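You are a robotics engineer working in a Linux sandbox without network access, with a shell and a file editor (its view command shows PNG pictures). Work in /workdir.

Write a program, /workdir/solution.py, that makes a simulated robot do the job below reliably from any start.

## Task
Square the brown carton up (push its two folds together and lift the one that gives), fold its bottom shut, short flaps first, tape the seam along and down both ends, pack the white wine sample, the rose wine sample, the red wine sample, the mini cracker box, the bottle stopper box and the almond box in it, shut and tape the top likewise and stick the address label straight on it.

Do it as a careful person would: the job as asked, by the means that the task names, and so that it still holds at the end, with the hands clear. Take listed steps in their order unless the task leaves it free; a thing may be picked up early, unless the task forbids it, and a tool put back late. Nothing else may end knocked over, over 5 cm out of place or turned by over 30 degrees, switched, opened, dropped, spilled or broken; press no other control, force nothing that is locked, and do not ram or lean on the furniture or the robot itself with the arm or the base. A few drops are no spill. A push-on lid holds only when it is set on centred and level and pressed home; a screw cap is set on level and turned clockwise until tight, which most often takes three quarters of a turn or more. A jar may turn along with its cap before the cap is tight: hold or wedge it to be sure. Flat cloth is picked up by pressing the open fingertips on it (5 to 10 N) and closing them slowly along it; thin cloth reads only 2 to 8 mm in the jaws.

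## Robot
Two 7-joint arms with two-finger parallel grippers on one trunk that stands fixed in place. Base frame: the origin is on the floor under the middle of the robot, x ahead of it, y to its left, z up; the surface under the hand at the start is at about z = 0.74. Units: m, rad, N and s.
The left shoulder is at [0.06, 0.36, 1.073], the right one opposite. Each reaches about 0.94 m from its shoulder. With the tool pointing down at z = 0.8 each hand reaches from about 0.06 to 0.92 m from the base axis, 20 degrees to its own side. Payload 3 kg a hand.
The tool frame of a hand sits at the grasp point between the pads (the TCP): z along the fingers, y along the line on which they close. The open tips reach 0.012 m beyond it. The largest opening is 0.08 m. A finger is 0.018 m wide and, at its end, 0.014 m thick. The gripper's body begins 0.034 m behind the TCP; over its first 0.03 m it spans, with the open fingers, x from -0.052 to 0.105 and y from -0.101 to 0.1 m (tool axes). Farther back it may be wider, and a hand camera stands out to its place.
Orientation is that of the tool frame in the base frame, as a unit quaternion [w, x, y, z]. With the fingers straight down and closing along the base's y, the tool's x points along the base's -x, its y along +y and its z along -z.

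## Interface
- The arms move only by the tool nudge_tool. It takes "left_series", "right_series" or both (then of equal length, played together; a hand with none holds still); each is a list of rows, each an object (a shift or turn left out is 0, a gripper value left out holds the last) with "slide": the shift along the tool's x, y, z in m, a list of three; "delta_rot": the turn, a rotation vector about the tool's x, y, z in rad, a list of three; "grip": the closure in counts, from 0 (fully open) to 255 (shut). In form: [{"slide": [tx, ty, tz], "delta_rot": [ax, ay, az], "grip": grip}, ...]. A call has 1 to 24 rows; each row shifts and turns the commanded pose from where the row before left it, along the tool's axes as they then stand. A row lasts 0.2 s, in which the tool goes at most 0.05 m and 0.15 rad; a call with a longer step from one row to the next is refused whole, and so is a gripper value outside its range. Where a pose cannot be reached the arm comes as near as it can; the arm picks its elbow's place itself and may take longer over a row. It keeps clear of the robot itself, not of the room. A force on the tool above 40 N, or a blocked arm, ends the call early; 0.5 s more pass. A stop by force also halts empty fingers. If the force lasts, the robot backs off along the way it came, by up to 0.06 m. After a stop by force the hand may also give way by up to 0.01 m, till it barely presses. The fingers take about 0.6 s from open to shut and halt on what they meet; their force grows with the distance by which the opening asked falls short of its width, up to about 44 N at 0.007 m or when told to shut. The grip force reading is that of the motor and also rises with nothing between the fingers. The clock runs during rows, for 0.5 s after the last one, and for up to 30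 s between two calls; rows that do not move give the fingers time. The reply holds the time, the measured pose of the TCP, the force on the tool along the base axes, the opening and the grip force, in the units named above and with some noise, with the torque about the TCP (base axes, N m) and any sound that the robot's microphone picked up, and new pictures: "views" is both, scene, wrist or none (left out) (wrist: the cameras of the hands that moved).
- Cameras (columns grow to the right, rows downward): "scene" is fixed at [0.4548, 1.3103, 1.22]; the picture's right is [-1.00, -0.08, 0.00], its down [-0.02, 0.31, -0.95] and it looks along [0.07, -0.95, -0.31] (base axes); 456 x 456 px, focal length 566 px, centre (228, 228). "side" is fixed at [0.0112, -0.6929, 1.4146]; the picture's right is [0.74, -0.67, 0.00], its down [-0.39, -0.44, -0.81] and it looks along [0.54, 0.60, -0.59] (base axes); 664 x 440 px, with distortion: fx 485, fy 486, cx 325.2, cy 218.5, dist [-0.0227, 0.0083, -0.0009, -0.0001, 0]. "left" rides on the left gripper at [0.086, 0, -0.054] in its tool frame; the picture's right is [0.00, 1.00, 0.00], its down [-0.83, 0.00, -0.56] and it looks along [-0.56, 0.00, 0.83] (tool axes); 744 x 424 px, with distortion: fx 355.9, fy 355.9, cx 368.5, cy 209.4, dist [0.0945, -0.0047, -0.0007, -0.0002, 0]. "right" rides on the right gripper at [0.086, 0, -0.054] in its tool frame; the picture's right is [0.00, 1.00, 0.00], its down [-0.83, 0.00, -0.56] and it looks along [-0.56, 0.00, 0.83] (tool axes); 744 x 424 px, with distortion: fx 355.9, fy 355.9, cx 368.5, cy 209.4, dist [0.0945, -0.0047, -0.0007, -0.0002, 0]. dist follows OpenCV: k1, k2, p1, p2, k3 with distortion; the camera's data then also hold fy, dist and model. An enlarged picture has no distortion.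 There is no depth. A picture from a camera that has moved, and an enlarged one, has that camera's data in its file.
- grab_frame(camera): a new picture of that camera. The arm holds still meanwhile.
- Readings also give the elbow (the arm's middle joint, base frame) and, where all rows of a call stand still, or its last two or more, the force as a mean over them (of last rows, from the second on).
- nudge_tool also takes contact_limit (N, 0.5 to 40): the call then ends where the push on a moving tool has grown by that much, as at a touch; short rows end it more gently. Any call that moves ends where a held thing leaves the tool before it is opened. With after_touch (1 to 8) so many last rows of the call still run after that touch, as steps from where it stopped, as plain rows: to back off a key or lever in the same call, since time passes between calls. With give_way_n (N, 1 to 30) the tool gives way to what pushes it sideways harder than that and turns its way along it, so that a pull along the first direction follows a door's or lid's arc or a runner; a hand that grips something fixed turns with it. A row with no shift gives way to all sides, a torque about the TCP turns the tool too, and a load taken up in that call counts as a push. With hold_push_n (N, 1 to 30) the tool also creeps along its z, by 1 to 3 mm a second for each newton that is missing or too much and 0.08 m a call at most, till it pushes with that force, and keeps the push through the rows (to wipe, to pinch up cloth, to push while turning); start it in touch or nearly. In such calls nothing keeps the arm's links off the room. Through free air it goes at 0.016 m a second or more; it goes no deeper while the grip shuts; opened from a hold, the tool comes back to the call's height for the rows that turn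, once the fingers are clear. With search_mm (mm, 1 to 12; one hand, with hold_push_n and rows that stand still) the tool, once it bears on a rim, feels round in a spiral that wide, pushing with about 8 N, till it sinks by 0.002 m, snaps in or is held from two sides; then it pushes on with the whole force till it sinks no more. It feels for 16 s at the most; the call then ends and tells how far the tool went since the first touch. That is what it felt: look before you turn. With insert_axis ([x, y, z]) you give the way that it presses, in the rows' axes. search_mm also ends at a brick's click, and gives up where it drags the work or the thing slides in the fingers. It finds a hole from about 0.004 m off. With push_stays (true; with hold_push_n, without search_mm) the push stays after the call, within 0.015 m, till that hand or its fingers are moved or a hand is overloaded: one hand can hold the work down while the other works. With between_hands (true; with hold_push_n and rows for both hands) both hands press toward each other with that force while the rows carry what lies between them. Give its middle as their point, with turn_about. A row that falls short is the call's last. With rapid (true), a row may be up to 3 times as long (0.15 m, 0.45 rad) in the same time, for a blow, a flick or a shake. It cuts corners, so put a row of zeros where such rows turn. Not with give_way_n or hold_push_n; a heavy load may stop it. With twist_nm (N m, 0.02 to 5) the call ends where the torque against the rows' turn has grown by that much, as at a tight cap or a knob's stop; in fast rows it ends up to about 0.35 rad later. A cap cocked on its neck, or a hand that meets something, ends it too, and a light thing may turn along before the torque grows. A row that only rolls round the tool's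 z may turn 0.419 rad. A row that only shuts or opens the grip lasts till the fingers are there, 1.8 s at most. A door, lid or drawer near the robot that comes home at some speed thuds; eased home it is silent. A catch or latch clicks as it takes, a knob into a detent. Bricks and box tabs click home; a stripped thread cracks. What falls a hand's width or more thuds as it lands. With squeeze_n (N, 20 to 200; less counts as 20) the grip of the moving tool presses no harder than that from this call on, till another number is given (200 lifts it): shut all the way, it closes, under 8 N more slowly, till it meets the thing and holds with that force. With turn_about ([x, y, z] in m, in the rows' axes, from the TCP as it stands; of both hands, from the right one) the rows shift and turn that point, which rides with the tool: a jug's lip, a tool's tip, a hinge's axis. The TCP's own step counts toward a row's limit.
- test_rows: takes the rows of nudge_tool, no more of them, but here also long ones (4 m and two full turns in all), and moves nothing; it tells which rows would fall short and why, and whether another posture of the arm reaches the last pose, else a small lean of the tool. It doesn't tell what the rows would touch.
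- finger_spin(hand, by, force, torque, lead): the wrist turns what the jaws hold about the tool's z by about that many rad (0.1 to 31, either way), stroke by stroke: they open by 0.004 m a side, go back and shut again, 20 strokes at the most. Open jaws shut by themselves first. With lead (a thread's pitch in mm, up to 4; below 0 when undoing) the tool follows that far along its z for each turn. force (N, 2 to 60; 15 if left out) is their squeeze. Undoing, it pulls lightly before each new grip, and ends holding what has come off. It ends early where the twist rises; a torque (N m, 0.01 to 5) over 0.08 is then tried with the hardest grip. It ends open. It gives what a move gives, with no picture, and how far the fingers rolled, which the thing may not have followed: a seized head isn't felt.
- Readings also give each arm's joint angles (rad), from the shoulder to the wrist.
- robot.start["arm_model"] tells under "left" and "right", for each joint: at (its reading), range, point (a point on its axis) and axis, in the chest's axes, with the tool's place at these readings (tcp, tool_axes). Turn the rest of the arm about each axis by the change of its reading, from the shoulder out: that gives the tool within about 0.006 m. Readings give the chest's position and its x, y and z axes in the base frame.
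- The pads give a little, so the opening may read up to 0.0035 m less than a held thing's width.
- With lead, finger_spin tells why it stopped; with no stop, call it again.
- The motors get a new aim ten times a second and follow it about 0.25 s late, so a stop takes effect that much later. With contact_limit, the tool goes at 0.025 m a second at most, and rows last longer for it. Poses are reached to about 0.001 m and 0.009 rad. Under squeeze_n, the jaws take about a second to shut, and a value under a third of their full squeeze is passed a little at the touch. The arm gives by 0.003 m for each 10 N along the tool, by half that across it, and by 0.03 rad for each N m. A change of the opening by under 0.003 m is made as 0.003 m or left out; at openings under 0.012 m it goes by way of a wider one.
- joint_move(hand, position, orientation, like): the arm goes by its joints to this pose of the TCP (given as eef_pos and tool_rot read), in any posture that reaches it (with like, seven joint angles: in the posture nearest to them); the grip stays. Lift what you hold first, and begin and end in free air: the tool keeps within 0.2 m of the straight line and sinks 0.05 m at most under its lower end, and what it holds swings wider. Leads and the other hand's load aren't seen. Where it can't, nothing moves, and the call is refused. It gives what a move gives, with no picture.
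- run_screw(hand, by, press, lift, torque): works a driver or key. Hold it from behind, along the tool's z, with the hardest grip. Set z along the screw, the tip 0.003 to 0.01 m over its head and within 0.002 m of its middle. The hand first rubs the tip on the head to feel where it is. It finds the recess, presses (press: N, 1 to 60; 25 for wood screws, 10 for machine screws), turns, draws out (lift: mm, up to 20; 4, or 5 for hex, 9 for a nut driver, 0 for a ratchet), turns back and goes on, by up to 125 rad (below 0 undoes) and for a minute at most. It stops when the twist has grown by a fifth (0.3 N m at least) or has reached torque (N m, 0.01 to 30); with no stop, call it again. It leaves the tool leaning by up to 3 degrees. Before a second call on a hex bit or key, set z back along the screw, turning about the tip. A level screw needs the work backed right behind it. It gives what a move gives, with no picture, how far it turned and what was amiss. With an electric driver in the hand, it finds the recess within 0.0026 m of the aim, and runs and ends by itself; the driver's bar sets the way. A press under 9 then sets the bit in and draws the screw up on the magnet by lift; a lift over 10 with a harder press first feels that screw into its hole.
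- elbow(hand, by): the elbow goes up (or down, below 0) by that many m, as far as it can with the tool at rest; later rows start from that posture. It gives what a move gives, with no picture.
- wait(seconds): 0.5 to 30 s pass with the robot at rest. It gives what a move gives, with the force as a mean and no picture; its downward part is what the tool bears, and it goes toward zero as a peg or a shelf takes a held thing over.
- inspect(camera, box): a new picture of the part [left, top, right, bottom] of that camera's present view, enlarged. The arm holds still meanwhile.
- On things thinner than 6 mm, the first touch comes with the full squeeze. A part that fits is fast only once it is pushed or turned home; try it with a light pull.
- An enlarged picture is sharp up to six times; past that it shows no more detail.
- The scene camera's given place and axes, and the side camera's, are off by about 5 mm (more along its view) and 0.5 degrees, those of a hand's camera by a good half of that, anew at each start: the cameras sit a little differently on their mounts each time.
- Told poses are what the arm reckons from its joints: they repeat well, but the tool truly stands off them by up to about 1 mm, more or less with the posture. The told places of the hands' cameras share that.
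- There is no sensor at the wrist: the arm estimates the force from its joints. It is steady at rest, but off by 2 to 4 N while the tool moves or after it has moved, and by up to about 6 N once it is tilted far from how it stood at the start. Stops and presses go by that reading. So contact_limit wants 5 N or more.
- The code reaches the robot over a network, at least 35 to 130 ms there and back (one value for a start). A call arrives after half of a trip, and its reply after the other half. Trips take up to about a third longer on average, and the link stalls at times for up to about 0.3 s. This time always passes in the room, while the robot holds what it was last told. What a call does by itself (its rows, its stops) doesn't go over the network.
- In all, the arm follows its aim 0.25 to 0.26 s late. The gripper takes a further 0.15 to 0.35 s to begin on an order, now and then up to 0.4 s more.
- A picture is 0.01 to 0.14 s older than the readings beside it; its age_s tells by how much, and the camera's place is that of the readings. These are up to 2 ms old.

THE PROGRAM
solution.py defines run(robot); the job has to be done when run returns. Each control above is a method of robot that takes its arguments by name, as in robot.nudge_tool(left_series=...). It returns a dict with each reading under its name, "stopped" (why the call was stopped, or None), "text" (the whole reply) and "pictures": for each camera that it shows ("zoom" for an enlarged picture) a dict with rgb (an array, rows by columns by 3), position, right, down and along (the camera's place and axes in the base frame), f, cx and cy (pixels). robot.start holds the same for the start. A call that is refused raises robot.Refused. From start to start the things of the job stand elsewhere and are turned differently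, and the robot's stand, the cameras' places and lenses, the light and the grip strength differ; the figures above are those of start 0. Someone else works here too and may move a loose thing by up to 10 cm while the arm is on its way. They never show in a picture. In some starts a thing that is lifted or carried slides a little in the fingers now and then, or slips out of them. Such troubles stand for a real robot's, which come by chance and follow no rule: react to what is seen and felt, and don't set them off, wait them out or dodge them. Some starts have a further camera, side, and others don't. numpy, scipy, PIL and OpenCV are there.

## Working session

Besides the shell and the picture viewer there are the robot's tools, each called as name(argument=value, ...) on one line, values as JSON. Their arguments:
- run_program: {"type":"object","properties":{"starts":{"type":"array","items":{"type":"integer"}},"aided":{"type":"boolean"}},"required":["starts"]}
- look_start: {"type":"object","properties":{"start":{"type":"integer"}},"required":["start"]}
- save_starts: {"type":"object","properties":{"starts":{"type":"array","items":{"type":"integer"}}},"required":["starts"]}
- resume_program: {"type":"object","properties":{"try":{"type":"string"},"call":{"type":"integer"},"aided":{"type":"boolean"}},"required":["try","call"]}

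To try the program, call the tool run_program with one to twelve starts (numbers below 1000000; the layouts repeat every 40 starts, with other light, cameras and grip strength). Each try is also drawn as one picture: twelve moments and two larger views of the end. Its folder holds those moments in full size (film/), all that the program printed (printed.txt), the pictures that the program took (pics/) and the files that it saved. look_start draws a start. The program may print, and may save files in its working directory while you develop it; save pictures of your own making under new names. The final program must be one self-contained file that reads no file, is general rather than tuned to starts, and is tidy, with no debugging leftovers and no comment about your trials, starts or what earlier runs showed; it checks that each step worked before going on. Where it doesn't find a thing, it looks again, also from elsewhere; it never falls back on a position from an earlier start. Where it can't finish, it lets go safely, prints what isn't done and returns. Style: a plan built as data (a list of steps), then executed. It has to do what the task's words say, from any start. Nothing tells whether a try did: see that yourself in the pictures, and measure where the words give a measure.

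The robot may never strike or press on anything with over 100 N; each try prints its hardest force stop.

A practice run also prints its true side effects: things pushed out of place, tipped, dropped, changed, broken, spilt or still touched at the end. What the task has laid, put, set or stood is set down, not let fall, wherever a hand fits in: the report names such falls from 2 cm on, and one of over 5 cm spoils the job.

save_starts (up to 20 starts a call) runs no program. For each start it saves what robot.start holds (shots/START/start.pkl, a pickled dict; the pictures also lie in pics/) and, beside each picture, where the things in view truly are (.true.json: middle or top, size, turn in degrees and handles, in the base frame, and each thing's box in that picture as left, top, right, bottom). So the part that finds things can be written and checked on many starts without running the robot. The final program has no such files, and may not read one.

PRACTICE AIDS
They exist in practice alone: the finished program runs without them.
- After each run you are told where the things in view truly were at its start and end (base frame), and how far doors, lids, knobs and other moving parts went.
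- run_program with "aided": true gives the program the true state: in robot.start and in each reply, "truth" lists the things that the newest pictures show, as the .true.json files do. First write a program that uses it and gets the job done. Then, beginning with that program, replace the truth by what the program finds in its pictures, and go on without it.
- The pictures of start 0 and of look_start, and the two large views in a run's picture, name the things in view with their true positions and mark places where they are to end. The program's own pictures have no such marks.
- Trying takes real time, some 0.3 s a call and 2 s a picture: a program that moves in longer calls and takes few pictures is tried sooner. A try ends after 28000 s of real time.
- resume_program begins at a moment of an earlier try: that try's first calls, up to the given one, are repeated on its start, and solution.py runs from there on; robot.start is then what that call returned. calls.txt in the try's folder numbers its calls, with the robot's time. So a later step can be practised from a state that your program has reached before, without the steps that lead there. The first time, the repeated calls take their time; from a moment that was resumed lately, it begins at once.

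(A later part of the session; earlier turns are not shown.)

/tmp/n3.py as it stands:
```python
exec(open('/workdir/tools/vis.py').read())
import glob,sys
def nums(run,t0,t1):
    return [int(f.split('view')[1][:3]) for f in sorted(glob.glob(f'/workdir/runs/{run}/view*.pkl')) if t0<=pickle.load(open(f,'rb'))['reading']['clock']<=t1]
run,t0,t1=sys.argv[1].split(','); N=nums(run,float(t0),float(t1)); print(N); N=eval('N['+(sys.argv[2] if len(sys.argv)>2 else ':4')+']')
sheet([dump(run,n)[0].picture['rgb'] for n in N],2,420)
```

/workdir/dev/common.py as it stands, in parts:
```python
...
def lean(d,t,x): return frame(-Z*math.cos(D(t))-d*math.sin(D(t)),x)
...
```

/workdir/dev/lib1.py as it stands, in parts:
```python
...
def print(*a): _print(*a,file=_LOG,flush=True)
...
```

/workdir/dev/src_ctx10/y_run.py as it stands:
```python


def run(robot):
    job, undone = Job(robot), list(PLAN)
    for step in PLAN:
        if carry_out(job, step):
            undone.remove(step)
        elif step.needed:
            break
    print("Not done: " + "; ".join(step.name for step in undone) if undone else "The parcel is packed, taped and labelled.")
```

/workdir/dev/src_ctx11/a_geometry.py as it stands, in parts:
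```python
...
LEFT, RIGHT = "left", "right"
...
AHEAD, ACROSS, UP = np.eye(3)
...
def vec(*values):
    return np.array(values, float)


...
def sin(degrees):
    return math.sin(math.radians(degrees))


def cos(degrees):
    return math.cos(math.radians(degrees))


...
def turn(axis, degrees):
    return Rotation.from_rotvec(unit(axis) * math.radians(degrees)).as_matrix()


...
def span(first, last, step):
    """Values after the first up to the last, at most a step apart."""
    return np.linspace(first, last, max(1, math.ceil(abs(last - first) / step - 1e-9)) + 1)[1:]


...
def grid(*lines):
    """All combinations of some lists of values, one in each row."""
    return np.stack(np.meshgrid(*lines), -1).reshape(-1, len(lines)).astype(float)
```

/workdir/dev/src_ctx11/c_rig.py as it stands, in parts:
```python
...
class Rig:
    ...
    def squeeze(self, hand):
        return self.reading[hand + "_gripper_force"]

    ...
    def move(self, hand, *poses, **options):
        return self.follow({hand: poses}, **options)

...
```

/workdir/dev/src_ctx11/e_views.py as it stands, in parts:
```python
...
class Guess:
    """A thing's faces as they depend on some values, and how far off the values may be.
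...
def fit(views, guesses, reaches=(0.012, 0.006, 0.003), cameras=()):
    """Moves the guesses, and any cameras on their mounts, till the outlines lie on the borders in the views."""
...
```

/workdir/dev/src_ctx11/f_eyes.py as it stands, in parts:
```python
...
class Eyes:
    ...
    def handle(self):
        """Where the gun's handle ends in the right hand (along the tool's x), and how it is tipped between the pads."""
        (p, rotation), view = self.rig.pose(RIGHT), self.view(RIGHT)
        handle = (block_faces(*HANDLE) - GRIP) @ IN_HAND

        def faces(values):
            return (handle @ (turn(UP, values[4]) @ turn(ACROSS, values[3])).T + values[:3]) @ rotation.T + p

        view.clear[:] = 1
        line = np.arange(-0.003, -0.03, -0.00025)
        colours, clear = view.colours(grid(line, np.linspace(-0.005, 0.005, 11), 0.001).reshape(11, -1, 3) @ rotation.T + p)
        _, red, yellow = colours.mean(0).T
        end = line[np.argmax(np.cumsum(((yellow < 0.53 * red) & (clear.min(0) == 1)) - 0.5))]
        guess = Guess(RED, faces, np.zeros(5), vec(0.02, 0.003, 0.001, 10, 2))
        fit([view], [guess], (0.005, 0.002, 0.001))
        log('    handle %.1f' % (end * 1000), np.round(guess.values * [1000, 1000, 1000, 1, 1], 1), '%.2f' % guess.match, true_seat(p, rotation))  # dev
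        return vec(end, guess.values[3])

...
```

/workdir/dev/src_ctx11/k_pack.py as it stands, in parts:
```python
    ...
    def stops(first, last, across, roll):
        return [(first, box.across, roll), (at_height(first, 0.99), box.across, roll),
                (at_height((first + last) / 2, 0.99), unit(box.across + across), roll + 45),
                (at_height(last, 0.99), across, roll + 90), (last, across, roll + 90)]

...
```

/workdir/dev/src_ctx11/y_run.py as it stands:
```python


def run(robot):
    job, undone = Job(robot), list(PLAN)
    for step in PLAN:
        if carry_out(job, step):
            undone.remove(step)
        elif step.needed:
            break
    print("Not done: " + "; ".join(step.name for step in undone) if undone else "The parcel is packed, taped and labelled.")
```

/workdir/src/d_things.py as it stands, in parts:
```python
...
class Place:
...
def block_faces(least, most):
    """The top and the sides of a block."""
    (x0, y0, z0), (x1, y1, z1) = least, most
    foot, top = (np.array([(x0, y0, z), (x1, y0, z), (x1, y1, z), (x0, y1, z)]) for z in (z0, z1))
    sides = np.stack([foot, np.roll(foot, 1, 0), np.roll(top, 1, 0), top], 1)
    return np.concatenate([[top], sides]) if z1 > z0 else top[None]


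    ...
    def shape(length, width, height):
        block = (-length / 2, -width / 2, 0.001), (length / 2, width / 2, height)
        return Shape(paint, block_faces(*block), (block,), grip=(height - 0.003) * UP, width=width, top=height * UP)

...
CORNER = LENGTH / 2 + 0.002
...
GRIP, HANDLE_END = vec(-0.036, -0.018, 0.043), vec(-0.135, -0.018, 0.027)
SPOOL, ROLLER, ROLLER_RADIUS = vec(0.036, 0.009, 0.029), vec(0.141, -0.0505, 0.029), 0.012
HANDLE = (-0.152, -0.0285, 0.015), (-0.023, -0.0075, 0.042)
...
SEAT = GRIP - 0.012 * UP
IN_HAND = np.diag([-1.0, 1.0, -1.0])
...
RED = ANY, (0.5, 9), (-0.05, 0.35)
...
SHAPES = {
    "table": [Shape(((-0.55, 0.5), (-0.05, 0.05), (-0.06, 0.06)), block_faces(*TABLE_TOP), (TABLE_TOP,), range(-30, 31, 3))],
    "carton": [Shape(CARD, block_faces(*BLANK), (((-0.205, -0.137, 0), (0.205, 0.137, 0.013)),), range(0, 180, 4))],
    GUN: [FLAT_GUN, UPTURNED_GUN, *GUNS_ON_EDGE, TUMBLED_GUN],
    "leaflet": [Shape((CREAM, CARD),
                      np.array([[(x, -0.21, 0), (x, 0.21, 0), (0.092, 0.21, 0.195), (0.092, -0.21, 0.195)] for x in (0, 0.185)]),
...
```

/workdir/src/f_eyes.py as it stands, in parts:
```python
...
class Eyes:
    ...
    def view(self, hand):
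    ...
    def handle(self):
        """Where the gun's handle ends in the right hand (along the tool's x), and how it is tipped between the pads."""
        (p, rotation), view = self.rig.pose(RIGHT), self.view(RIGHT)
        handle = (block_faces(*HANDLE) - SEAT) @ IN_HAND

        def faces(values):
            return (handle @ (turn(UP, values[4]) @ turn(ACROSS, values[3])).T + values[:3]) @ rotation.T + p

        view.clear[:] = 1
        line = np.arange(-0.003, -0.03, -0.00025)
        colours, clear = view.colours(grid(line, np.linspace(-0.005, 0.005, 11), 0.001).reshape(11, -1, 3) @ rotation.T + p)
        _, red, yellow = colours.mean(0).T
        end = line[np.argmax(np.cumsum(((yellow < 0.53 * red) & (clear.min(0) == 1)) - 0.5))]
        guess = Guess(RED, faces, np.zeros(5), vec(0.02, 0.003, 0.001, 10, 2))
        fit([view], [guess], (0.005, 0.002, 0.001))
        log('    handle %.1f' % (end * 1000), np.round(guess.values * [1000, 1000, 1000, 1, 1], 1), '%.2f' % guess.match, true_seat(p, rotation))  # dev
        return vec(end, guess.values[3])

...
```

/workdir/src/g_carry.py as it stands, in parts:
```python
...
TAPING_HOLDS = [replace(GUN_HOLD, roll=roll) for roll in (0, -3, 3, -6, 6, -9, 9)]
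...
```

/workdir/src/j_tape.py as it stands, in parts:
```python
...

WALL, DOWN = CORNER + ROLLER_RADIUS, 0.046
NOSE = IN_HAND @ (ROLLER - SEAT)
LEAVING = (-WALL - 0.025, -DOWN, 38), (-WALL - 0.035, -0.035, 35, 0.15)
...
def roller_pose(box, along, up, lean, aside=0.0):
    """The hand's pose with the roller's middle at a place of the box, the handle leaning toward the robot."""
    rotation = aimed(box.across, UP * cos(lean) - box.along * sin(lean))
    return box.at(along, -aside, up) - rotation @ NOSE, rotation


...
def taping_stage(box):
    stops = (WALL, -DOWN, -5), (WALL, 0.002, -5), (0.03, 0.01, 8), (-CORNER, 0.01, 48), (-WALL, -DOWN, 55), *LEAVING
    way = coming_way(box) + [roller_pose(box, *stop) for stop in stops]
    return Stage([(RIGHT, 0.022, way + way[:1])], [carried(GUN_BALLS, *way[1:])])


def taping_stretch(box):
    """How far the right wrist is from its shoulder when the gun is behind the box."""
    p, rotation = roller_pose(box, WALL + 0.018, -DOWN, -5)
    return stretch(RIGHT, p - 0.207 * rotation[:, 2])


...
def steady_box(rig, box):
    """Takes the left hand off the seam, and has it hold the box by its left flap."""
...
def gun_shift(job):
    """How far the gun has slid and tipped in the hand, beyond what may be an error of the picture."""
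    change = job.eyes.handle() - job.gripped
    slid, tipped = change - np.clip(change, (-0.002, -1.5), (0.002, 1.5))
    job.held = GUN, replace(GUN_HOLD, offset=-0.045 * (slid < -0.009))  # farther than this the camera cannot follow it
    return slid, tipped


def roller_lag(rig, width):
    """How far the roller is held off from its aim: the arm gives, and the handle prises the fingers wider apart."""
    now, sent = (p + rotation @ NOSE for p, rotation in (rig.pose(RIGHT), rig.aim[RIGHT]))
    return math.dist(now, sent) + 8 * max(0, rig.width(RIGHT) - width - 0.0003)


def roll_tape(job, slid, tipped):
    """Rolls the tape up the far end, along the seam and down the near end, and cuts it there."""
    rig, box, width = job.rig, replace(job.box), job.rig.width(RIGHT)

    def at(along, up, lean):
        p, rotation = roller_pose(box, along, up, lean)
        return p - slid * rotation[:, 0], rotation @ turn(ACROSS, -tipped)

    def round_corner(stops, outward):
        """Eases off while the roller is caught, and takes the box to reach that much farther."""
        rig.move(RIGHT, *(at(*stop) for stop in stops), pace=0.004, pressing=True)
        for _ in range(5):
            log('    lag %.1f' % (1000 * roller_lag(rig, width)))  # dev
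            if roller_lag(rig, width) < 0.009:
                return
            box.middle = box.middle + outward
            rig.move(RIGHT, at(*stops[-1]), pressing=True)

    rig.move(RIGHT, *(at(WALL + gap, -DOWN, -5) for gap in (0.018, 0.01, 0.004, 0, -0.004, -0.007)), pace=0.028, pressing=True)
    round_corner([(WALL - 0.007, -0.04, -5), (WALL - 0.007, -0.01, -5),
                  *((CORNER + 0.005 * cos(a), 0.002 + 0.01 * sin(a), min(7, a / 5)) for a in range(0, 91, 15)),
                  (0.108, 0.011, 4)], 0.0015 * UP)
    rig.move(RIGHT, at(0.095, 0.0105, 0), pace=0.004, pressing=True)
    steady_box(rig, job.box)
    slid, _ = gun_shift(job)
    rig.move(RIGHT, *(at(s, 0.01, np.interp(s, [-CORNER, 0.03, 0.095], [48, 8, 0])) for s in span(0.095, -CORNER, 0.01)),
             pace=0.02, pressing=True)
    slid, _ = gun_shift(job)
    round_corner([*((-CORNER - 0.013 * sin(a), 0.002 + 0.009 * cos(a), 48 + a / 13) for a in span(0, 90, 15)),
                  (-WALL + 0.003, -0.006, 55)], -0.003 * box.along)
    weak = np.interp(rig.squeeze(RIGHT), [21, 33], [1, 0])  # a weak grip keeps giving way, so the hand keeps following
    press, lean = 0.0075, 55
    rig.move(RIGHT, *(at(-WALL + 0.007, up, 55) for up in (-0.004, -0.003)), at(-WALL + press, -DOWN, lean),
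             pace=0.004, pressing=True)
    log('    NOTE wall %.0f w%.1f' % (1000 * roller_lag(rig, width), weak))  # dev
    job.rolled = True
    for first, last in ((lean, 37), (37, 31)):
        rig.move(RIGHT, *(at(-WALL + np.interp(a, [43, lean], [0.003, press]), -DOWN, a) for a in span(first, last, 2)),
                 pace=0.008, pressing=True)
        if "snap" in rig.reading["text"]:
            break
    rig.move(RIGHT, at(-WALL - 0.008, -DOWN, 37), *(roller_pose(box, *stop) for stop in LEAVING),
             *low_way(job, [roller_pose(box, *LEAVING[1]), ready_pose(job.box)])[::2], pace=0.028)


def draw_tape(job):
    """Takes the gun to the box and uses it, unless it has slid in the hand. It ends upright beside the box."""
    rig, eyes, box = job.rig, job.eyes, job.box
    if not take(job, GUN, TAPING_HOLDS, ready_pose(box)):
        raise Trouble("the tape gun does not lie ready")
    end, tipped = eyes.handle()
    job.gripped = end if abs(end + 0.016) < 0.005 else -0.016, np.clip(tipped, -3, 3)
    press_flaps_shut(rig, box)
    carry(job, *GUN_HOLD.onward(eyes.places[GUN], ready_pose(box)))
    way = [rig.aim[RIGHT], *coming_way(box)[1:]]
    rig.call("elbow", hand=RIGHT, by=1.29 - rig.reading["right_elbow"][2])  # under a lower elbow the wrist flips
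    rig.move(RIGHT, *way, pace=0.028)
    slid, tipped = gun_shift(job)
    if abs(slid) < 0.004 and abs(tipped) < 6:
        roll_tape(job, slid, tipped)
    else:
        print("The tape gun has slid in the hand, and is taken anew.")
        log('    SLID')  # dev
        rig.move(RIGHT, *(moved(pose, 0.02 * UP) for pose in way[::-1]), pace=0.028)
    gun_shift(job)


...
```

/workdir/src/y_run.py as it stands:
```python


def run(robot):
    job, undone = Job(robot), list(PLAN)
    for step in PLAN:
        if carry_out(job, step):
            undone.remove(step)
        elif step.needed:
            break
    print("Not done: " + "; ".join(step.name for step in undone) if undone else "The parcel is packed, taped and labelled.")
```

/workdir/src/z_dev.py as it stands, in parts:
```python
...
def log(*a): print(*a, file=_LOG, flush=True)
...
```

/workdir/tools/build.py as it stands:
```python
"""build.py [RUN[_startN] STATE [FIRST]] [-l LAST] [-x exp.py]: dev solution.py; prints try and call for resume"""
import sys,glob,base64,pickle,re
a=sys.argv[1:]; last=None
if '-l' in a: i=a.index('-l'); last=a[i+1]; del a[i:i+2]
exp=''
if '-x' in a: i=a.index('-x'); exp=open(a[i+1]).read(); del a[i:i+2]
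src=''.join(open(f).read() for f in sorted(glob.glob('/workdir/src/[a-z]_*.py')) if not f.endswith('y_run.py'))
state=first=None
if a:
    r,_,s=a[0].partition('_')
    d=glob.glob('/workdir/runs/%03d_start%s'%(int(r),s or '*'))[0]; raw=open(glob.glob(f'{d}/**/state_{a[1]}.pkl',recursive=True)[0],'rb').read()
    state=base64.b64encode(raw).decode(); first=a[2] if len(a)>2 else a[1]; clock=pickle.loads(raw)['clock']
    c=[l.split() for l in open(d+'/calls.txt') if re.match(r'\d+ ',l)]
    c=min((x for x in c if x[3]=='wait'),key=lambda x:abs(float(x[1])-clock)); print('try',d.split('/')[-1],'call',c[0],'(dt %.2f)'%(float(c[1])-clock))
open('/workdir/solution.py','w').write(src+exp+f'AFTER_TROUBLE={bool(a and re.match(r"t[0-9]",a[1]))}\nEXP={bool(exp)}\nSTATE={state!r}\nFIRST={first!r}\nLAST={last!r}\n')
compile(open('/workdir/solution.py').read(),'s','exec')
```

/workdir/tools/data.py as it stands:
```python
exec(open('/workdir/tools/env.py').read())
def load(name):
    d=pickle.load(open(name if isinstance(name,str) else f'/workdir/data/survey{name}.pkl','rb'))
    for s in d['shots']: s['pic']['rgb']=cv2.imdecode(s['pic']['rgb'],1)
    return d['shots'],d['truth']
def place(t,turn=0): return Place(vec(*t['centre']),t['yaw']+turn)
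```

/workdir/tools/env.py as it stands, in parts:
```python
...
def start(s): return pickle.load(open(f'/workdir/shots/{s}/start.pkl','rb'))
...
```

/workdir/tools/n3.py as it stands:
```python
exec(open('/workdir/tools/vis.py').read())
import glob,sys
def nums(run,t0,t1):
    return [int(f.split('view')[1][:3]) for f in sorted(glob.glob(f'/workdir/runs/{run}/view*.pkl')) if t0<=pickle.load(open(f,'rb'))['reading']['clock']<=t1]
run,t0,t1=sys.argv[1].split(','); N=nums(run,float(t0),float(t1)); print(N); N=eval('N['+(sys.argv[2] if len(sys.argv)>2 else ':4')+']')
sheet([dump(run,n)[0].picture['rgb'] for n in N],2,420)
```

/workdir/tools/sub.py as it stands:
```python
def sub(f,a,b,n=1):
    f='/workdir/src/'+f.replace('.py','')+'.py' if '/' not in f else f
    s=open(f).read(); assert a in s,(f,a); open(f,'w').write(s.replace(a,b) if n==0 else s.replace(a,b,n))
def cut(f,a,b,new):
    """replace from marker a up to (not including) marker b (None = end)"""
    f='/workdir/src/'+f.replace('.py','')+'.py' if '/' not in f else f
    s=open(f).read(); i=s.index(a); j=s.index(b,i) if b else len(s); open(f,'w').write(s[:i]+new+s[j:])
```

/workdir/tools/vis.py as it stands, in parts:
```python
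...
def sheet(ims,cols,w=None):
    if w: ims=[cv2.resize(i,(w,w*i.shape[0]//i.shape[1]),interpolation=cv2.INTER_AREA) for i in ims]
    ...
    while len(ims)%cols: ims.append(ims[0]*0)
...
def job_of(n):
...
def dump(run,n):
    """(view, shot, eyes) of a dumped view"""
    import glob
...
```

```bash
cd /workdir
cat > /tmp/v.py <<'E'
exec(open('/workdir/tools/vis.py').read())
import glob
f=sorted(glob.glob('/workdir/runs/087_start43/film/*'))[-1]; im=cv2.imread(f)[...,::-1]; print(im.shape)
big=cv2.imread('/workdir/runs/087_start43/film.png')[...,::-1]; print(big.shape)
H=big.shape[0]; sheet([big[int(H*0.55):]],1,1000)
print([(n,*job_of(n).eyes.places['table'].middle[:2].round(2),round(job_of(n).eyes.places['table'].yaw)) for n in (0,3,8)], SHAPES['table'][0].blocks)
E
python3 /tmp/v.py; sed -n 1,78p src/m_layout.py
```

```text
(400, 640, 3)
(1000, 1280, 3)
[(0, np.float64(0.76), np.float64(-0.01), -5), (3, np.float64(0.79), np.float64(0.11), 5), (8, np.float64(0.75), np.float64(0.11), 8)] (((-0.4, -0.68, 0), (0.4, 0.68, 0)),)


# ---------------------------------------------------------------- making room

def boxing_stage(spot):
    """All that is done to the standing box."""
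    boxes = [box_at(spot.middle, spot.yaw, hinges) for hinges in (BOTTOM_UP, UPRIGHT)]
    stages = [*map(taping_stage, boxes), *map(folding_stage, boxes), turning_stage(boxes[0]), laying_stage(boxes[1])]
    return Stage([way for stage in stages for way in stage.ways], [load for stage in stages for load in stage.loads])


def box_work(job):
    return boxing_stage(job.spot)


def on_table(job, place, margin):
    return covered(place_balls(place)[:, :3], job.eyes.places["table"], -margin).all()


def best_place(job, places, stage_at, cost):
    """The place for a stage that best weighs the arms' comfort against what is in the way and a further cost."""
    balls = stage_at(Place(TABLE * UP, 0, places[0].shape)).balls()
    costs = [job.crowding(carried(balls, (at_height(place.middle, 0), place.axes))) + cost(place) for place in places]
    best, least = None, 3.0
    for index in np.argsort(costs):
        needed = 0.25 - (least - costs[index]) / 2
        if needed > 0.24:
            break
        comfort = stage_at(places[index]).comfort(job.rig, max(needed, 0.03))
        if comfort > max(needed, 0.03):
            best, least = places[index], costs[index] + 2 * max(0, 0.25 - comfort)
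    log('    best', best and (best.middle[:2], best.yaw), '%.2f' % least)  # dev
    if not best:
        raise Trouble("there is no room to work in")
    return best


def choose_places(job):
    """Chooses where the box will stand and where the flat carton is squared up."""
    blank, gun = job.eyes.places["carton"], job.eyes.places[GUN]
    fetching = hand_balls(0.05, *GUN_HOLD.way(gun))
    spots = [box_at(p, p[2], BOTTOM_UP) for p in grid(np.arange(0.47, 0.62, 0.02), np.arange(-0.1, 0.27, 0.02), range(-15, 16, 5))]
    spots = [spot for spot in spots if on_table(job, spot, 0.005) and taping_stretch(spot) < 0.775]
    job.spot = best_place(job, spots, boxing_stage,
                          lambda spot: abs(spot.middle[0] - 0.53) + 0.3 * abs(spot.middle[1] - 0.11) + 0.002 * abs(spot.yaw)
                          + 0.3 * (room(fetching, [spot]) < 0))
    flats = [Place(at_height(p, TABLE), p[2], blank.shape)
             for p in grid(np.arange(0.5, 0.67, 0.02), np.arange(-0.1, 0.17, 0.02), range(-110, -59, 10))]
    job.flat = best_place(job, [flat for flat in flats if on_table(job, flat, 0.01)], squaring_stage,
                          lambda flat: 0.2 * np.linalg.norm(flat.middle - blank.middle) + 0.5 * abs(flat.middle[0] - 0.58)
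                          + 0.3 * abs(flat.middle[1] - 0.02) + 0.001 * abs(flat.yaw + 90))


def busy_room(stage):
    """Balls for the room that a stage takes near the table."""
    balls = stage.balls()
    return balls[balls[:, 2] - balls[:, 3] < TABLE + 0.12]


def packable(job, place, others, holds=PACKING_HOLDS):
    return any(hold.suits(job.rig, place, others, packing_goal(job.spot)) for hold in holds)


def item_parking(job, name, hold, busy):
    """The nearest place that is out of the way and good for packing from; the right hand just passes an item on."""
    now, others = job.eyes.places[name], job.eyes.others(name)
    box = [box_at(job.spot.middle, job.spot.yaw, UPRIGHT)] * (hold.hand == LEFT)
    places = [Place(at_height(p, TABLE), p[2], now.shape)
              for p in grid(np.arange(0.34, 0.85, 0.025), np.arange(-0.2, 0.75, 0.025), range(0, 360, 45))
              if all(0.36 < stretch(hand, p) < 0.78 for hand in (LEFT, hold.hand))]
    twist = hold.twist(hold.pose(now))
    places.sort(key=lambda place: math.dist(place.middle, now.middle) + 0.0005 * abs(hold.twist(hold.pose(place)) - twist))
    return next((place for gap in (0.035, 0.015) for place in places
                 if on_table(job, place, 0.025) and room(place_balls(place), others) > gap
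                 and (hold.hand == RIGHT or room(busy, [place]) > 0.015)
                 and packable(job, place, others + box, PACKING_HOLDS[:2])
                 and hold.level.suits(job.rig, place, others, hold.pose(now))), None)
```

View /workdir/view/a.png

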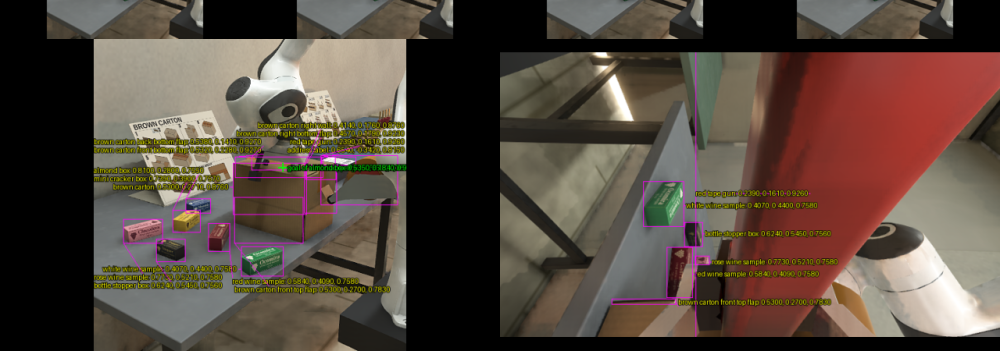

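```bash
cd /workdir; cat > /tmp/v.py <<'E'
exec(open('/workdir/tools/vis.py').read())
ims=[]
for n in range(30):
    for cam,p in start(n)['pictures'].items():
        if cam in('scene','side'):
            def px(P):
                d=np.array(P)-p['position']; z=d@p['along']; return int(p['cx']+p['f']*(d@p['right'])/z),int(p['cy']+p['f']*(d@p['down'])/z)
            u,v=px((0,0,.9)); H,W=p['rgb'].shape[:2]
            if 20<u<W-20 and 60<v<H-60 and abs(p['along'][1])>.6 and len(ims)<3:
                im=p['rgb'].copy()
                for z in (.6,.8,.9,1.0):
                    for x in (0,.1,.2): cv2.circle(im,px((x,0,z)),2,(255,0,0),-1)
                ims.append(im[max(0,v-150):v+170,max(0,u-150):u+150]); print(n,cam,np.round(p['position'],2))
sheet(ims,3)
E
python3 /tmp/v.py; grep -h "    best (" runs/08[12]*/log.txt runs/07[2-9]*/log.txt | awk 'NR%2==1' | sed 's/[a-z.]*(//g; s/np.float64//; s/[),]//g' | sort -u | cut -c10-50 | tr '\n' ';' | tr -s ' '
```

```text
1 side [-0.13 -1.32  2.1 ]
3 side [0.06 1.38 1.96]
5 side [ 0.13 -1.11  2.17]
[0.53 0.16] 0.0 0.02;[0.53 0.16] 0.0 0.03;[0.53 0.16] 0.0 0.05;[0.53 0.16] 0.0 0.09;[0.53 0.18] 5.0 0.03;[0.53 0.2 ] 0.0 0.03;[0.55 0.16] -5.0 0.05;[0.55 0.16] 0.0 0.04;[0.55 0.16] 0.0 0.07;[0.55 0.2 ] 0.0 0.05;[0.55 0.24] 0.0 0.07;[0.55 0.26] -5.0 0.16;[0.57 0.14] 0.0 0.09;[0.57 0.16] 0.0 0.06;[0.57 0.24] -5.0 0.13;[0.59 0.12] -10.0 0.12;[0.59 0.12] -5.0 0.09;
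```

View /workdir/view/a.png

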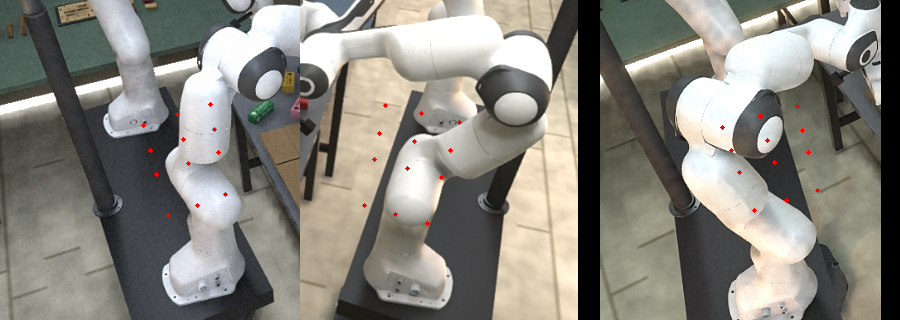

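```bash
cd /workdir && for s in 2 5 6 8 10 11 13 14; do echo -n "$s: "; grep -E " r \[|NOTE wall" runs/082_start$s/log.txt | grep -B1 -A2 "NOTE wall" | sed -E 's/.* r \[.* ([0-9.]+) *\] e .*w0.0([0-9]+)/z\1 w\2/; s/heard://' | tr -s ' \n' ' '; echo; done; sed -n '/^def centre_box/,/^$/p' src/k_pack.py; grep -n "def stretch" -A3 src/*.py; sed -n '/^class Stage/,/^$/p' src/*.py; grep -n "def balls" -A12 src/d_things.py src/h_square.py src/g_carry.py | head -30
```

```text
2: z1.007 w23 rip, rip NOTE wall 9 w0.2 z1.043 w22 snap z0.998 w22 -- z0.925 w23 rip, rip, snap, rip NOTE wall 11 w0.2 z0.96 w22 snap z0.997 w22 
5: z1.018 w22 rip, rip NOTE wall 7 w0.0 z1.052 w22 snap z0.998 w22 -- z0.926 w22 rip, snap, rip NOTE wall 6 w0.0 z0.958 w22 snap, rip, snap, rip, snap, rip, snap z0.995 w22 
6: z1.01 w22 rip NOTE wall 5 w0.0 z1.043 w22 snap z0.998 w22 -- z0.929 w22 rip, rip NOTE wall 6 w0.0 z0.961 w22 snap z0.998 w22 
8: z1.006 w24 rip NOTE wall 20 w0.9 z1.05 w24 z1.058 w24 -- z1. w24 rip NOTE wall 16 w0.9 z1.044 w24 z1.051 w24 
10: z1.011 w22 rip NOTE wall 7 w0.0 z1.044 w22 snap z0.999 w22 -- z0.927 w22 rip, rip, snap, rip NOTE wall 8 w0.0 z0.96 w22 snap, rip, snap, rip, snap, rip, snap z0.996 w22 
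11: z1.01 w22 rip, rip NOTE wall 6 w0.0 z1.043 w22 snap z0.998 w22 -- z0.927 w22 rip NOTE wall 7 w0.0 z0.96 w22 snap z0.996 w22 
13: z1.011 w22 rip, rip NOTE wall 7 w0.0 z1.043 w22 snap z0.999 w22 -- z0.925 w22 rip, rip, snap, rip NOTE wall 8 w0.0 z0.959 w22 snap z0.996 w22 
14: z1.007 w22 rip, rip, rip NOTE wall 7 w0.1 z1.041 w22 snap z0.998 w22 -- z0.926 w22 rip, rip, rip, snap, rip NOTE wall 6 w0.2 z0.96 w22 snap, rip, snap z0.997 w22 
def centre_box(job):
    """Slides the box back to its spot between both hands, if it has strayed."""
    rig, box, spot = job.rig, job.box, job.spot
    if math.dist(box.middle[:2], spot.middle[:2]) < 0.025 and abs(box.yaw - spot.yaw) < 7 and taping_stretch(box) < 0.785:
        return
    folds = job.eyes.box(HANDS, *FOLD_STATES)
    stops = [(at_height(place.at(0.06), box.middle[2] - 0.012), place.across, 0) for place in (job.box, spot)]
    come_to_walls(rig, stops)
    rig.follow(wall_poses(stops[:1], -0.03))
    rig.follow(wall_poses(stops, 0.003), pace=0.004, swing=0.03, pressing=True)
    rig.follow(wall_poses(stops[1:], -0.03), pace=0.006)
    leave_walls(rig, spot)
    job.eyes.places["carton"] = box_at(spot.middle, spot.yaw, box.middle[2])
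    job.eyes.box(HANDS, folds)

src/a_geometry.py:114:def stretch(hand, p):
src/a_geometry.py-115-    """How far a point lies from a shoulder, seen from above."""
src/a_geometry.py-116-    return math.dist(p[:2], SHOULDER[hand][:2])
src/a_geometry.py-117-
class Stage:
    """What a part of the job takes: ways of the hands, each as (hand, opening, poses), and balls for what they move."""
    ways: list
    loads: list = ()

src/d_things.py:213:    def balls(self):
src/d_things.py-214-        return np.vstack([*self.loads, *(hand_balls(opening, *poses) for _, opening, poses in self.ways)])
src/d_things.py-215-
src/d_things.py-216-    def comfort(self, rig, needed=0.0):
src/d_things.py-217-        """The least comfort of the arms, or the first that is less than needed."""
src/d_things.py-218-        least = np.inf
src/d_things.py-219-        for hand, _, poses in self.ways:
src/d_things.py-220-            least = min(least, rig.comfort(hand, poses))
src/d_things.py-221-            if least < needed:
src/d_things.py-222-                break
src/d_things.py-223-        return least
src/d_things.py-224-
src/d_things.py-225-
```

```bash
cd /workdir && mkdir -p dev/src_deep && cp src/*.py dev/src_deep/ && cp dev/src_ctx11/*.py src/ && python3 - <<'E'
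exec(open('tools/sub.py').read())
sub('j_tape','WALL, DOWN = CORNER + ROLLER_RADIUS, 0.046\n','WALL, START, DOWN, STEEP = CORNER + ROLLER_RADIUS, 0.038, 0.046, 78\n')
sub('j_tape','stops = (WALL, -DOWN, -5), (WALL, 0.002, -5), (0.03, 0.01, 8), (-CORNER, 0.01, 48), (-WALL, -DOWN, 55), *LEAVING','stops = (WALL, -START, -5), (WALL, 0.002, -5), (0.03, 0.01, 8), (-CORNER, 0.01, 48), (-WALL, -DOWN, STEEP), *LEAVING')
sub('j_tape','roller_pose(box, WALL + 0.018, -DOWN, -5)','roller_pose(box, WALL + 0.018, -START, -5)')
cut('j_tape','def roll_tape(job','    rig.move(RIGHT, at(-WALL - 0.008','''def roll_tape(job, slid, tipped):
    """Rolls the tape up the far end, along the seam and down the near end, and cuts it there."""
    rig, box, width = job.rig, replace(job.box), job.rig.width(RIGHT)
    give = np.interp(rig.squeeze(RIGHT), [24, 36], [0.003, 0])  # a weak grip yields, so the hand presses farther

    def at(along, up, lean):
        p, rotation = roller_pose(box, along, up, lean)
        return p - slid * rotation[:, 0], rotation @ turn(ACROSS, -tipped)

    def round_corner(stops, outward, pace):
        """Eases off while the roller is caught, and takes the box to reach that much farther."""
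        rig.move(RIGHT, *(at(*stop) for stop in stops), pace=pace, pressing=True)
        for _ in range(5):
            log('    lag %.1f' % (1000 * roller_lag(rig, width)))  # dev
            if roller_lag(rig, width) < 0.009:
                return
            box.middle = box.middle + outward
            rig.move(RIGHT, at(*stops[-1]), pressing=True)

    rig.move(RIGHT, *(at(WALL + gap, -START, -5) for gap in (0.018, 0.01, 0.004, 0, -0.004, -0.007 - give)),
             pace=0.028, pressing=True)
    round_corner([(WALL - 0.005 - 2 * give, 0.004 - START, -5), (WALL - 0.005 - 3 * give, -0.01, -5),
                  *((CORNER + 0.007 * cos(a) - 3 * give, 0.002 + 0.01 * sin(a), min(7, a / 5)) for a in range(0, 91, 15)),
                  (0.108, 0.011, 4)], 0.0015 * UP, 0.004)
    rig.move(RIGHT, at(0.095, 0.0105, 0), pace=0.004, pressing=True)
    steady_box(rig, job.box)
    slid, tipped = gun_shift(job)
    rig.move(RIGHT, *(at(s, 0.01, np.interp(s, [-CORNER, 0.03, 0.095], [48, 8, 0])) for s in span(0.095, -CORNER, 0.01)),
             pace=0.02, pressing=True)
    slid, _ = gun_shift(job)
    rig.move(RIGHT, *(at(-CORNER - 0.012 * sin(a), 0.002 + 0.009 * cos(a), 48 + a / 3) for a in span(0, 90, 15)),
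             at(-WALL + 0.003, -0.002, STEEP), pace=0.008, pressing=True)
    press = 0.005 + give
    rig.move(RIGHT, at(-WALL + press - 0.001, -0.004, STEEP), at(-WALL + press, 2 * give - DOWN, STEEP), pace=0.004, pressing=True)
    log('    NOTE wall %.0f w%.1f' % (1000 * roller_lag(rig, width), give / 0.003))  # dev
    job.rolled = True
    for first, last in ((STEEP, 37), (37, 31)):
        rig.move(RIGHT, *(at(-WALL + np.interp(a, [43, STEEP], [0.003 + 3 * give, press]), give - DOWN, a)
                          for a in span(first, last, 2)), pace=0.008, pressing=True)
        if "snap" in rig.reading["text"]:
            break
''')
sub('j_tape','abs(tipped) < 6','abs(tipped) < 15')
cut('f_eyes','        handle = (block_faces(*HANDLE) - GRIP)',"        log('    handle","""
        def held(points, values):
            return ((points - GRIP) @ IN_HAND @ (turn(UP, values[4]) @ turn(ACROSS, values[3])).T + values[:3]) @ rotation.T + p

        view.clear[:] = 1
        guess = Guess(RED, partial(held, block_faces(*HANDLE)), np.zeros(5), vec(0.02, 0.003, 0.001, 10, 2))
        fit([view], [guess], (0.005, 0.002, 0.001))
        line = np.arange(-0.003, -0.03, -0.00025)
        top = GRIP + grid(line * -1, np.linspace(-0.005, 0.005, 11), -0.001).reshape(11, -1, 3)
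        colours, clear = view.colours(held(top, guess.values * (0, 0, 0, 1, 0)))
        _, red, yellow = colours.mean(0).T
        end = line[np.argmax(np.cumsum(((yellow < 0.53 * red) & (clear.min(0) == 1)) - 0.5))]
""")
E
head -22 src/a_geometry.py; grep -n "def grid" -A4 src/a_geometry.py
```

```text
"""Square up a flat carton, tape its bottom, pack six things, tape its top and label it."""
import math
from contextlib import suppress
from dataclasses import dataclass, field, replace
from functools import cache
from itertools import product

import cv2
import numpy as np
from scipy.ndimage import correlate1d, minimum_filter1d
from scipy.optimize import least_squares
from scipy.spatial.transform import Rotation

LEFT, RIGHT = "left", "right"
HANDS = (LEFT, RIGHT)
OTHER = {LEFT: RIGHT, RIGHT: LEFT}
SIDE = {LEFT: 1.0, RIGHT: -1.0}
AHEAD, ACROSS, UP = np.eye(3)
SHOULDER = {hand: np.array([0.06, 0.36 * SIDE[hand], 0]) for hand in HANDS}
TABLE = 0.74


119:def grid(*lines):
120-    """All combinations of some lists of values, one in each row."""
121-    return np.stack(np.meshgrid(*lines), -1).reshape(-1, len(lines)).astype(float)
```

```bash
cd /workdir && python3 - <<'E'
exec(open('tools/sub.py').read())
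sub('a_geometry','from functools import cache','from functools import cache, partial')
sub('j_tape','''    rig.move(RIGHT, *(at(-CORNER - 0.012 * sin(a), 0.002 + 0.009 * cos(a), 48 + a / 3) for a in span(0, 90, 15)),
             at(-WALL + 0.003, -0.002, STEEP), pace=0.008, pressing=True)
    press = 0.005 + give
    rig.move(RIGHT, at(-WALL + press - 0.001, -0.004, STEEP),''','''    round_corner([*((-CORNER - 0.012 * sin(a), 0.002 + 0.009 * cos(a), 48 + a / 3) for a in span(0, 90, 15)),
                  (-WALL + 0.003, -0.005, STEEP)], -0.003 * box.along, 0.008)
    press = 0.005 + give
    rig.move(RIGHT, at(-WALL + press - 0.001, -0.004, STEEP),''')
sub('j_tape','    slid, tipped = gun_shift(job)\n    rig.move(RIGHT, *(at(s','    slid, _ = gun_shift(job)\n    rig.move(RIGHT, *(at(s')
sub('j_tape','(-0.002, -1.5), (0.002, 1.5)','(-0.002, -1), (0.002, 1)')
sub('f_eyes','grid(line * -1,','grid(-line,')
E
cat > /tmp/h.py <<'E'
exec(open('/workdir/tools/vis.py').read())
idx=pickle.load(open('/workdir/data/handle_idx.pkl','rb'))
true_seat=lambda *a:''
for run,N in idx.items():
    if run[3:] not in ('_start1','_start43','_start8','_start3','_start5') or int(run[:3])<81: continue
    out=[]
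    for n in N[:14]:
        view,s,e=dump(run,n); p,rotation=s['pose'][RIGHT]; t=s['truth'].get('red tape gun')
        true=(rotation.T @ (vec(*t['centre']) - p) - IN_HAND @ (vec(0, 0, .029) - GRIP))*1000
        class R: pose=lambda h:(p,rotation)
        e.rig=R; e.view=lambda h:view; end,tip=e.handle()
        out.append('%.0f/%.0f:%.0f/%.0f'%(true[0],true[2]/.63,end*1000+16,tip))
    print(run,*out)
E
python3 /tmp/h.py; python3 tools/build.py 82_43 tape -l gun
```

```text
082_start8 1/0:2/-0 -3/5:0/0 -5/2:-2/-0 -5/3:-3/0 -8/1:-5/0 -0/-1:-0/-0 1/-1:-0/1 0/-1:-0/0 -1/-0:-1/-1 -3/-2:-3/-0
082_start5 -0/-1:1/-1 0/-1:-0/-1 -6/0:-4/-1 -7/-1:-6/-0 -6/-1:-6/-0 -6/-1:-6/-1 0/0:1/-1 -0/1:2/-0 0/-1:1/0 0/0:0/-1 0/-0:0/-1
082_start43 -0/0:0/-0 1/7:-0/5 1/5:-2/5 1/6:-3/5 -3/2:-3/2 0/-0:-0/-0 1/4:-2/3 -0/1:-4/3 0/2:-4/2 -2/1:-6/2 1/0:1/-1 4/12:-1/10 2/10:9/9 0/1:1/-1
082_start1 1/-1:-1/-1 3/9:-7/11 2/11:13/11 -0/0:1/-1 1/-0:-0/-1 -0/-1:-2/-1 2/11:-5/11 1/10:13/9 1/0:1/-1 2/11:-3/10 3/10:8/10 -0/1:2/-1 2/12:-1/10 3/12:13/10
try 082_start43 call 126 (dt 0.00)
```

resume_program(try="082_start43", call=126, aided=true)

```text
start 43: the program ran to its end; ended at 1744 s after 585 calls; force stops 0; side effects: parcel gun on the floor; picture: runs/088_start43/film.png
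truly, at the start (base frame, m): brown carton middle [0.574, 0.198, 0.742], turned -85.0 degrees; white wine sample middle [0.407, 0.44, 0.758], turned -103.0 degrees; brown carton inside top [0.529, 0.195, 0.828], turned -85.0 degrees; rose wine sample middle [0.773, 0.521, 0.758], turned 79.0 degrees; red wine sample middle [0.584, 0.409, 0.758], turned 122.0 degrees; mini cracker box middle [0.739, 0.39, 0.757], turned 109.0 degrees; bottle stopper box middle [0.624, 0.545, 0.756], turned -175.0 degrees; almond box middle [0.81, 0.28, 0.755], turned -96.0 degrees; address label middle [0.654, -0.342, 0.815], turned -85.0 degrees; brown carton back wall middle [0.588, 0.029, 0.752], turned to 178.0 degrees (shut 90.0, open 0.0); brown carton right wall middle [0.591, -0.006, 0.745], turned to 2.0 degrees (shut 90.0, open 0.0); brown carton left bottom flap middle [0.481, 0.226, 0.749], turned to 0.0 degrees (shut 90.0, open 0.0); brown carton back top flap middle [0.681, 0.037, 0.752], turned to 0.0 degrees (shut 90.0, open 0.0); brown carton right top flap middle [0.68, 0.002, 0.745], turned to -0.0 degrees (shut 90.0, open 0.0); red tape gun middle [0.625, -0.188, 0.769], turned 5.0 degrees; brown carton back bottom flap middle [0.494, 0.021, 0.752], turned to 0.0 degrees (shut 90.0, open 0.0)
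truly, at the end (base frame, m): brown carton middle [0.525, 0.267, 0.876], turned -175.0 degrees; white wine sample middle [0.407, 0.44, 0.758], turned -103.0 degrees; brown carton inside top [0.532, 0.18, 0.921], turned -175.0 degrees; rose wine sample middle [0.773, 0.521, 0.758], turned 79.0 degrees; red wine sample middle [0.584, 0.409, 0.758], turned 122.0 degrees; mini cracker box middle [0.739, 0.39, 0.757], turned 109.0 degrees; bottle stopper box middle [0.624, 0.545, 0.756], turned -175.0 degrees; almond box middle [0.81, 0.28, 0.755], turned -96.0 degrees; address label middle [0.654, -0.342, 0.815], turned -85.0 degrees; brown carton front bottom flap middle [0.528, 0.233, 0.953], turned to 52.7 degrees (shut 90.0, open 0.0); brown carton right bottom flap middle [0.452, 0.173, 0.925], turned to 88.3 degrees (shut 90.0, open 0.0); brown carton right wall middle [0.409, 0.17, 0.876], turned to 88.8 degrees (shut 90.0, open 0.0); brown carton left bottom flap middle [0.609, 0.187, 0.925], turned to 88.3 degrees (shut 90.0, open 0.0); brown carton back bottom flap middle [0.533, 0.128, 0.953], turned to 52.4 degrees (shut 90.0, open 0.0); brown carton front top flap middle [0.525, 0.266, 0.783], turned to 0.9 degrees (shut 90.0, open 0.0); brown carton left wall middle [0.652, 0.19, 0.876], turned to 88.8 degrees (shut 90.0, open 0.0)
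truly, parts that move: brown carton back wall turns from 90 (shut) to 0 (open) degrees: 178 at the start, 90.1 to 178 on the way, 91.2 at the end; brown carton right wall turns from 90 (shut) to 0 (open) degrees: 2 at the start, 2 to 89.9 on the way, 88.8 at the end; brown carton left bottom flap turns from 90 (shut) to 0 (open) degrees: 0 at the start, 0 to 90 on the way, 88.3 at the end; brown carton back top flap turns from 90 (shut) to 0 (open) degrees: 0 at the start, 0 to 1 on the way, 0.8 at the end; brown carton right top flap turns from 90 (shut) to 0 (open) degrees: -0 at the start, -0 to -0 on the way, -0 at the end; brown carton back bottom flap turns from 90 (shut) to 0 (open) degrees: 0 at the start, 0 to 90.1 on the way, 52.4 at the end; brown carton front bottom flap turns from 90 (shut) to 0 (open) degrees: 51.2 at the start, 51.2 to 90.3 on the way, 52.7 at the end; brown carton right bottom flap turns from 90 (shut) to 0 (open) degrees: 87.5 at the start, 87.5 to 90 on the way, 88.3 at the end
tape the bottom: stopped in row 22 (right hand): the held thing left the tool; the commanded pose is now the measured one
tape the bottom: the tape gun is not to be seen
tape the bottom: the tape gun is not to be seen
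tape the bottom: the tape gun is not to be seen
tape the bottom: the tape gun is not to be seen
tape the bottom: the tape gun is not to be seen
tape the bottom: the tape gun is not to be seen
tape the bottom: the tape gun is not to be seen
tape the bottom: the tape gun is not to be seen
tape the bottom: the tape gun is not to be seen
```

```bash
cd /workdir && cat > tools/w.sh <<'E'
# w.sh RUN: sounds of each tape stroke
for d in runs/$1*; do echo -n "${d#runs/}: "; grep -E " r \[.*heard|NOTE wall|handle|lag|SLID|== tape" $d/log.txt | sed -E 's/.* r \[.*w0.0([0-9]+).*heard:/|/; s/ *handle ([-0-9.]+) \[ *[-0-9.]+ +[-0-9.]+ +[-0-9.]+ +([-0-9.]+) .*/ H\1,\2/; s/, rip/r/g; s/, snap/S/g; s/ rip/r/; s/ snap/S/; s/ *lag / L/; s/ *NOTE wall / W/; s/== (tape2?).*/\n  \1/' | tr -s ' \n' ' '; echo; done
E
sh tools/sum.sh 088 | cut -c1-200 | head -8; sh tools/w.sh 088 | cut -c1-900
```

```text
=== 43 h-23.0 L5 
  !318 (right hand): the held thing left the tool @tape_seam,draw_tape,roll_tape SUPPRESSED the tape gun is not to be seen clear_hands locate 
  !587 the tape gun is not to be seen @tape_seam,draw_tape,take,locate 
  !1720 the tape gun is not to be seen @tape_seam,draw_tape,take,locate GAVE UP
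088_start43:  tape H-17.3,-0.7 H-23.0,-2.4 L5.0 H-20.5,-8.3 | thud 
```

```bash
cd /workdir
grep -v -E " l \[|find|unmoved" runs/088*/log.txt | sed -n '1,/TROUBLE/p' | cut -c1-150 | tail -26
```

```text
    carton [ 0.5325  0.1831  4.459  -0.7268 75.     51.5894 75.     49.105 ] 374 0.78 [0. 0.]
    CMP box [0.532 0.183] 4 err [ 0 -1] 1.0 l88 r88 f51 b49 w90 z0.927
    tape gun right -1 0 0 0 0.014
.259.4 r [ 0.55  -0.086  1.121] e [ 0 -1  0] 0.00 F [0 2 0] w0.050  
 262.5 r [ 0.736 -0.16   1.06 ] jm [ 0.26  0.51  0.03  1.39 -0.01  1.25  0.29] 
.263.7 r [ 0.744 -0.159  0.938] e [0 0 0] 0.01 F [-3  2  1] w0.050  
.265.1 r [ 0.744 -0.159  0.833] e [ 1 -1  0] 0.01 F [-2 -1  0] w0.050  
    CMP tape gun [ 0.779 -0.141] 0 err [0 0] 0.2 
.267.6 r [ 0.743 -0.158  0.813] e [-1  1  0] 0.01 F [ 0 -1  1] w0.050  
.269.8 r [ 0.743 -0.159  0.782] e [ 0  0 -1] 0.01 F [-1 -2  1] w0.050  
.271.7 r [ 0.743 -0.159  0.782] e [ 0  0 -1] 0.01 F [-1 -1  1] w0.022  
    handle -17.3 [-2.  -0.2 -1.2 -0.7 -0. ] 0.78 [ 0. -1. -1.]
.286.1 r [ 0.583 -0.042  0.973] e [ 0 -1 -1] 0.01 F [ 1  2 -6] w0.022  
 288.6 r [0.516 0.007 0.998] e [ 0 -1  1] 0.01 F [ 2  1 -7] w0.022  
 290.2 r [0.515 0.007 0.998] e [ 0  0 -1] 0.00 F [ 2  2 -8] w0.022  
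.293.6 r [0.727 0.168 1.017] e [ 1 -1  0] 0.02 F [1 2 1] w0.023  
    handle -23.0 [ 7.6 -0.7 -1.4 -2.4  6.2] 0.40 [-93. -12.  -5.]
 295.8 r [0.706 0.183 1.065] e [ 0  0 -1] 0.03 F [ 4  3 -6] w0.023  
 301.2 r [0.659 0.18  1.119] e [-1  1 -2] 0.02 F [ 1  2 -7] w0.022  
 302.6 r [0.66  0.18  1.119] e [ 0  0 -2] 0.03 F [ 4  2 -6] w0.023  
    lag 5.0
 303.6 r [0.66  0.18  1.117] e [-1  1 -1] 0.02 F [ 3  3 -6] w0.024  
 306.1 r [0.66  0.18  1.116] e [-1  1 -2] 0.01 F [-2  2 -7] w0.022  
    handle -20.5 [ 1.3 -0.8 -0.7 -8.3  3.6] 0.28 [-97.  -1.  -8.]
 318.0 r [0.3   0.154 1.074] e [-1  2 -6] 0.01 F [ 1  2 -3] w0.000  row 22 (right hand): the held thing left the tool; the comm heard: thud
TROUBLE stopped in row 22 (right hand): the held thing left the tool; the commanded pose is now the measured one @tape_seam:1812 draw_tape:1793 roll_t
```

```bash
cd /workdir && python3 tools/n3.py 088_start43,265,320 -4:
```

```text
[4, 5, 6, 7]
```

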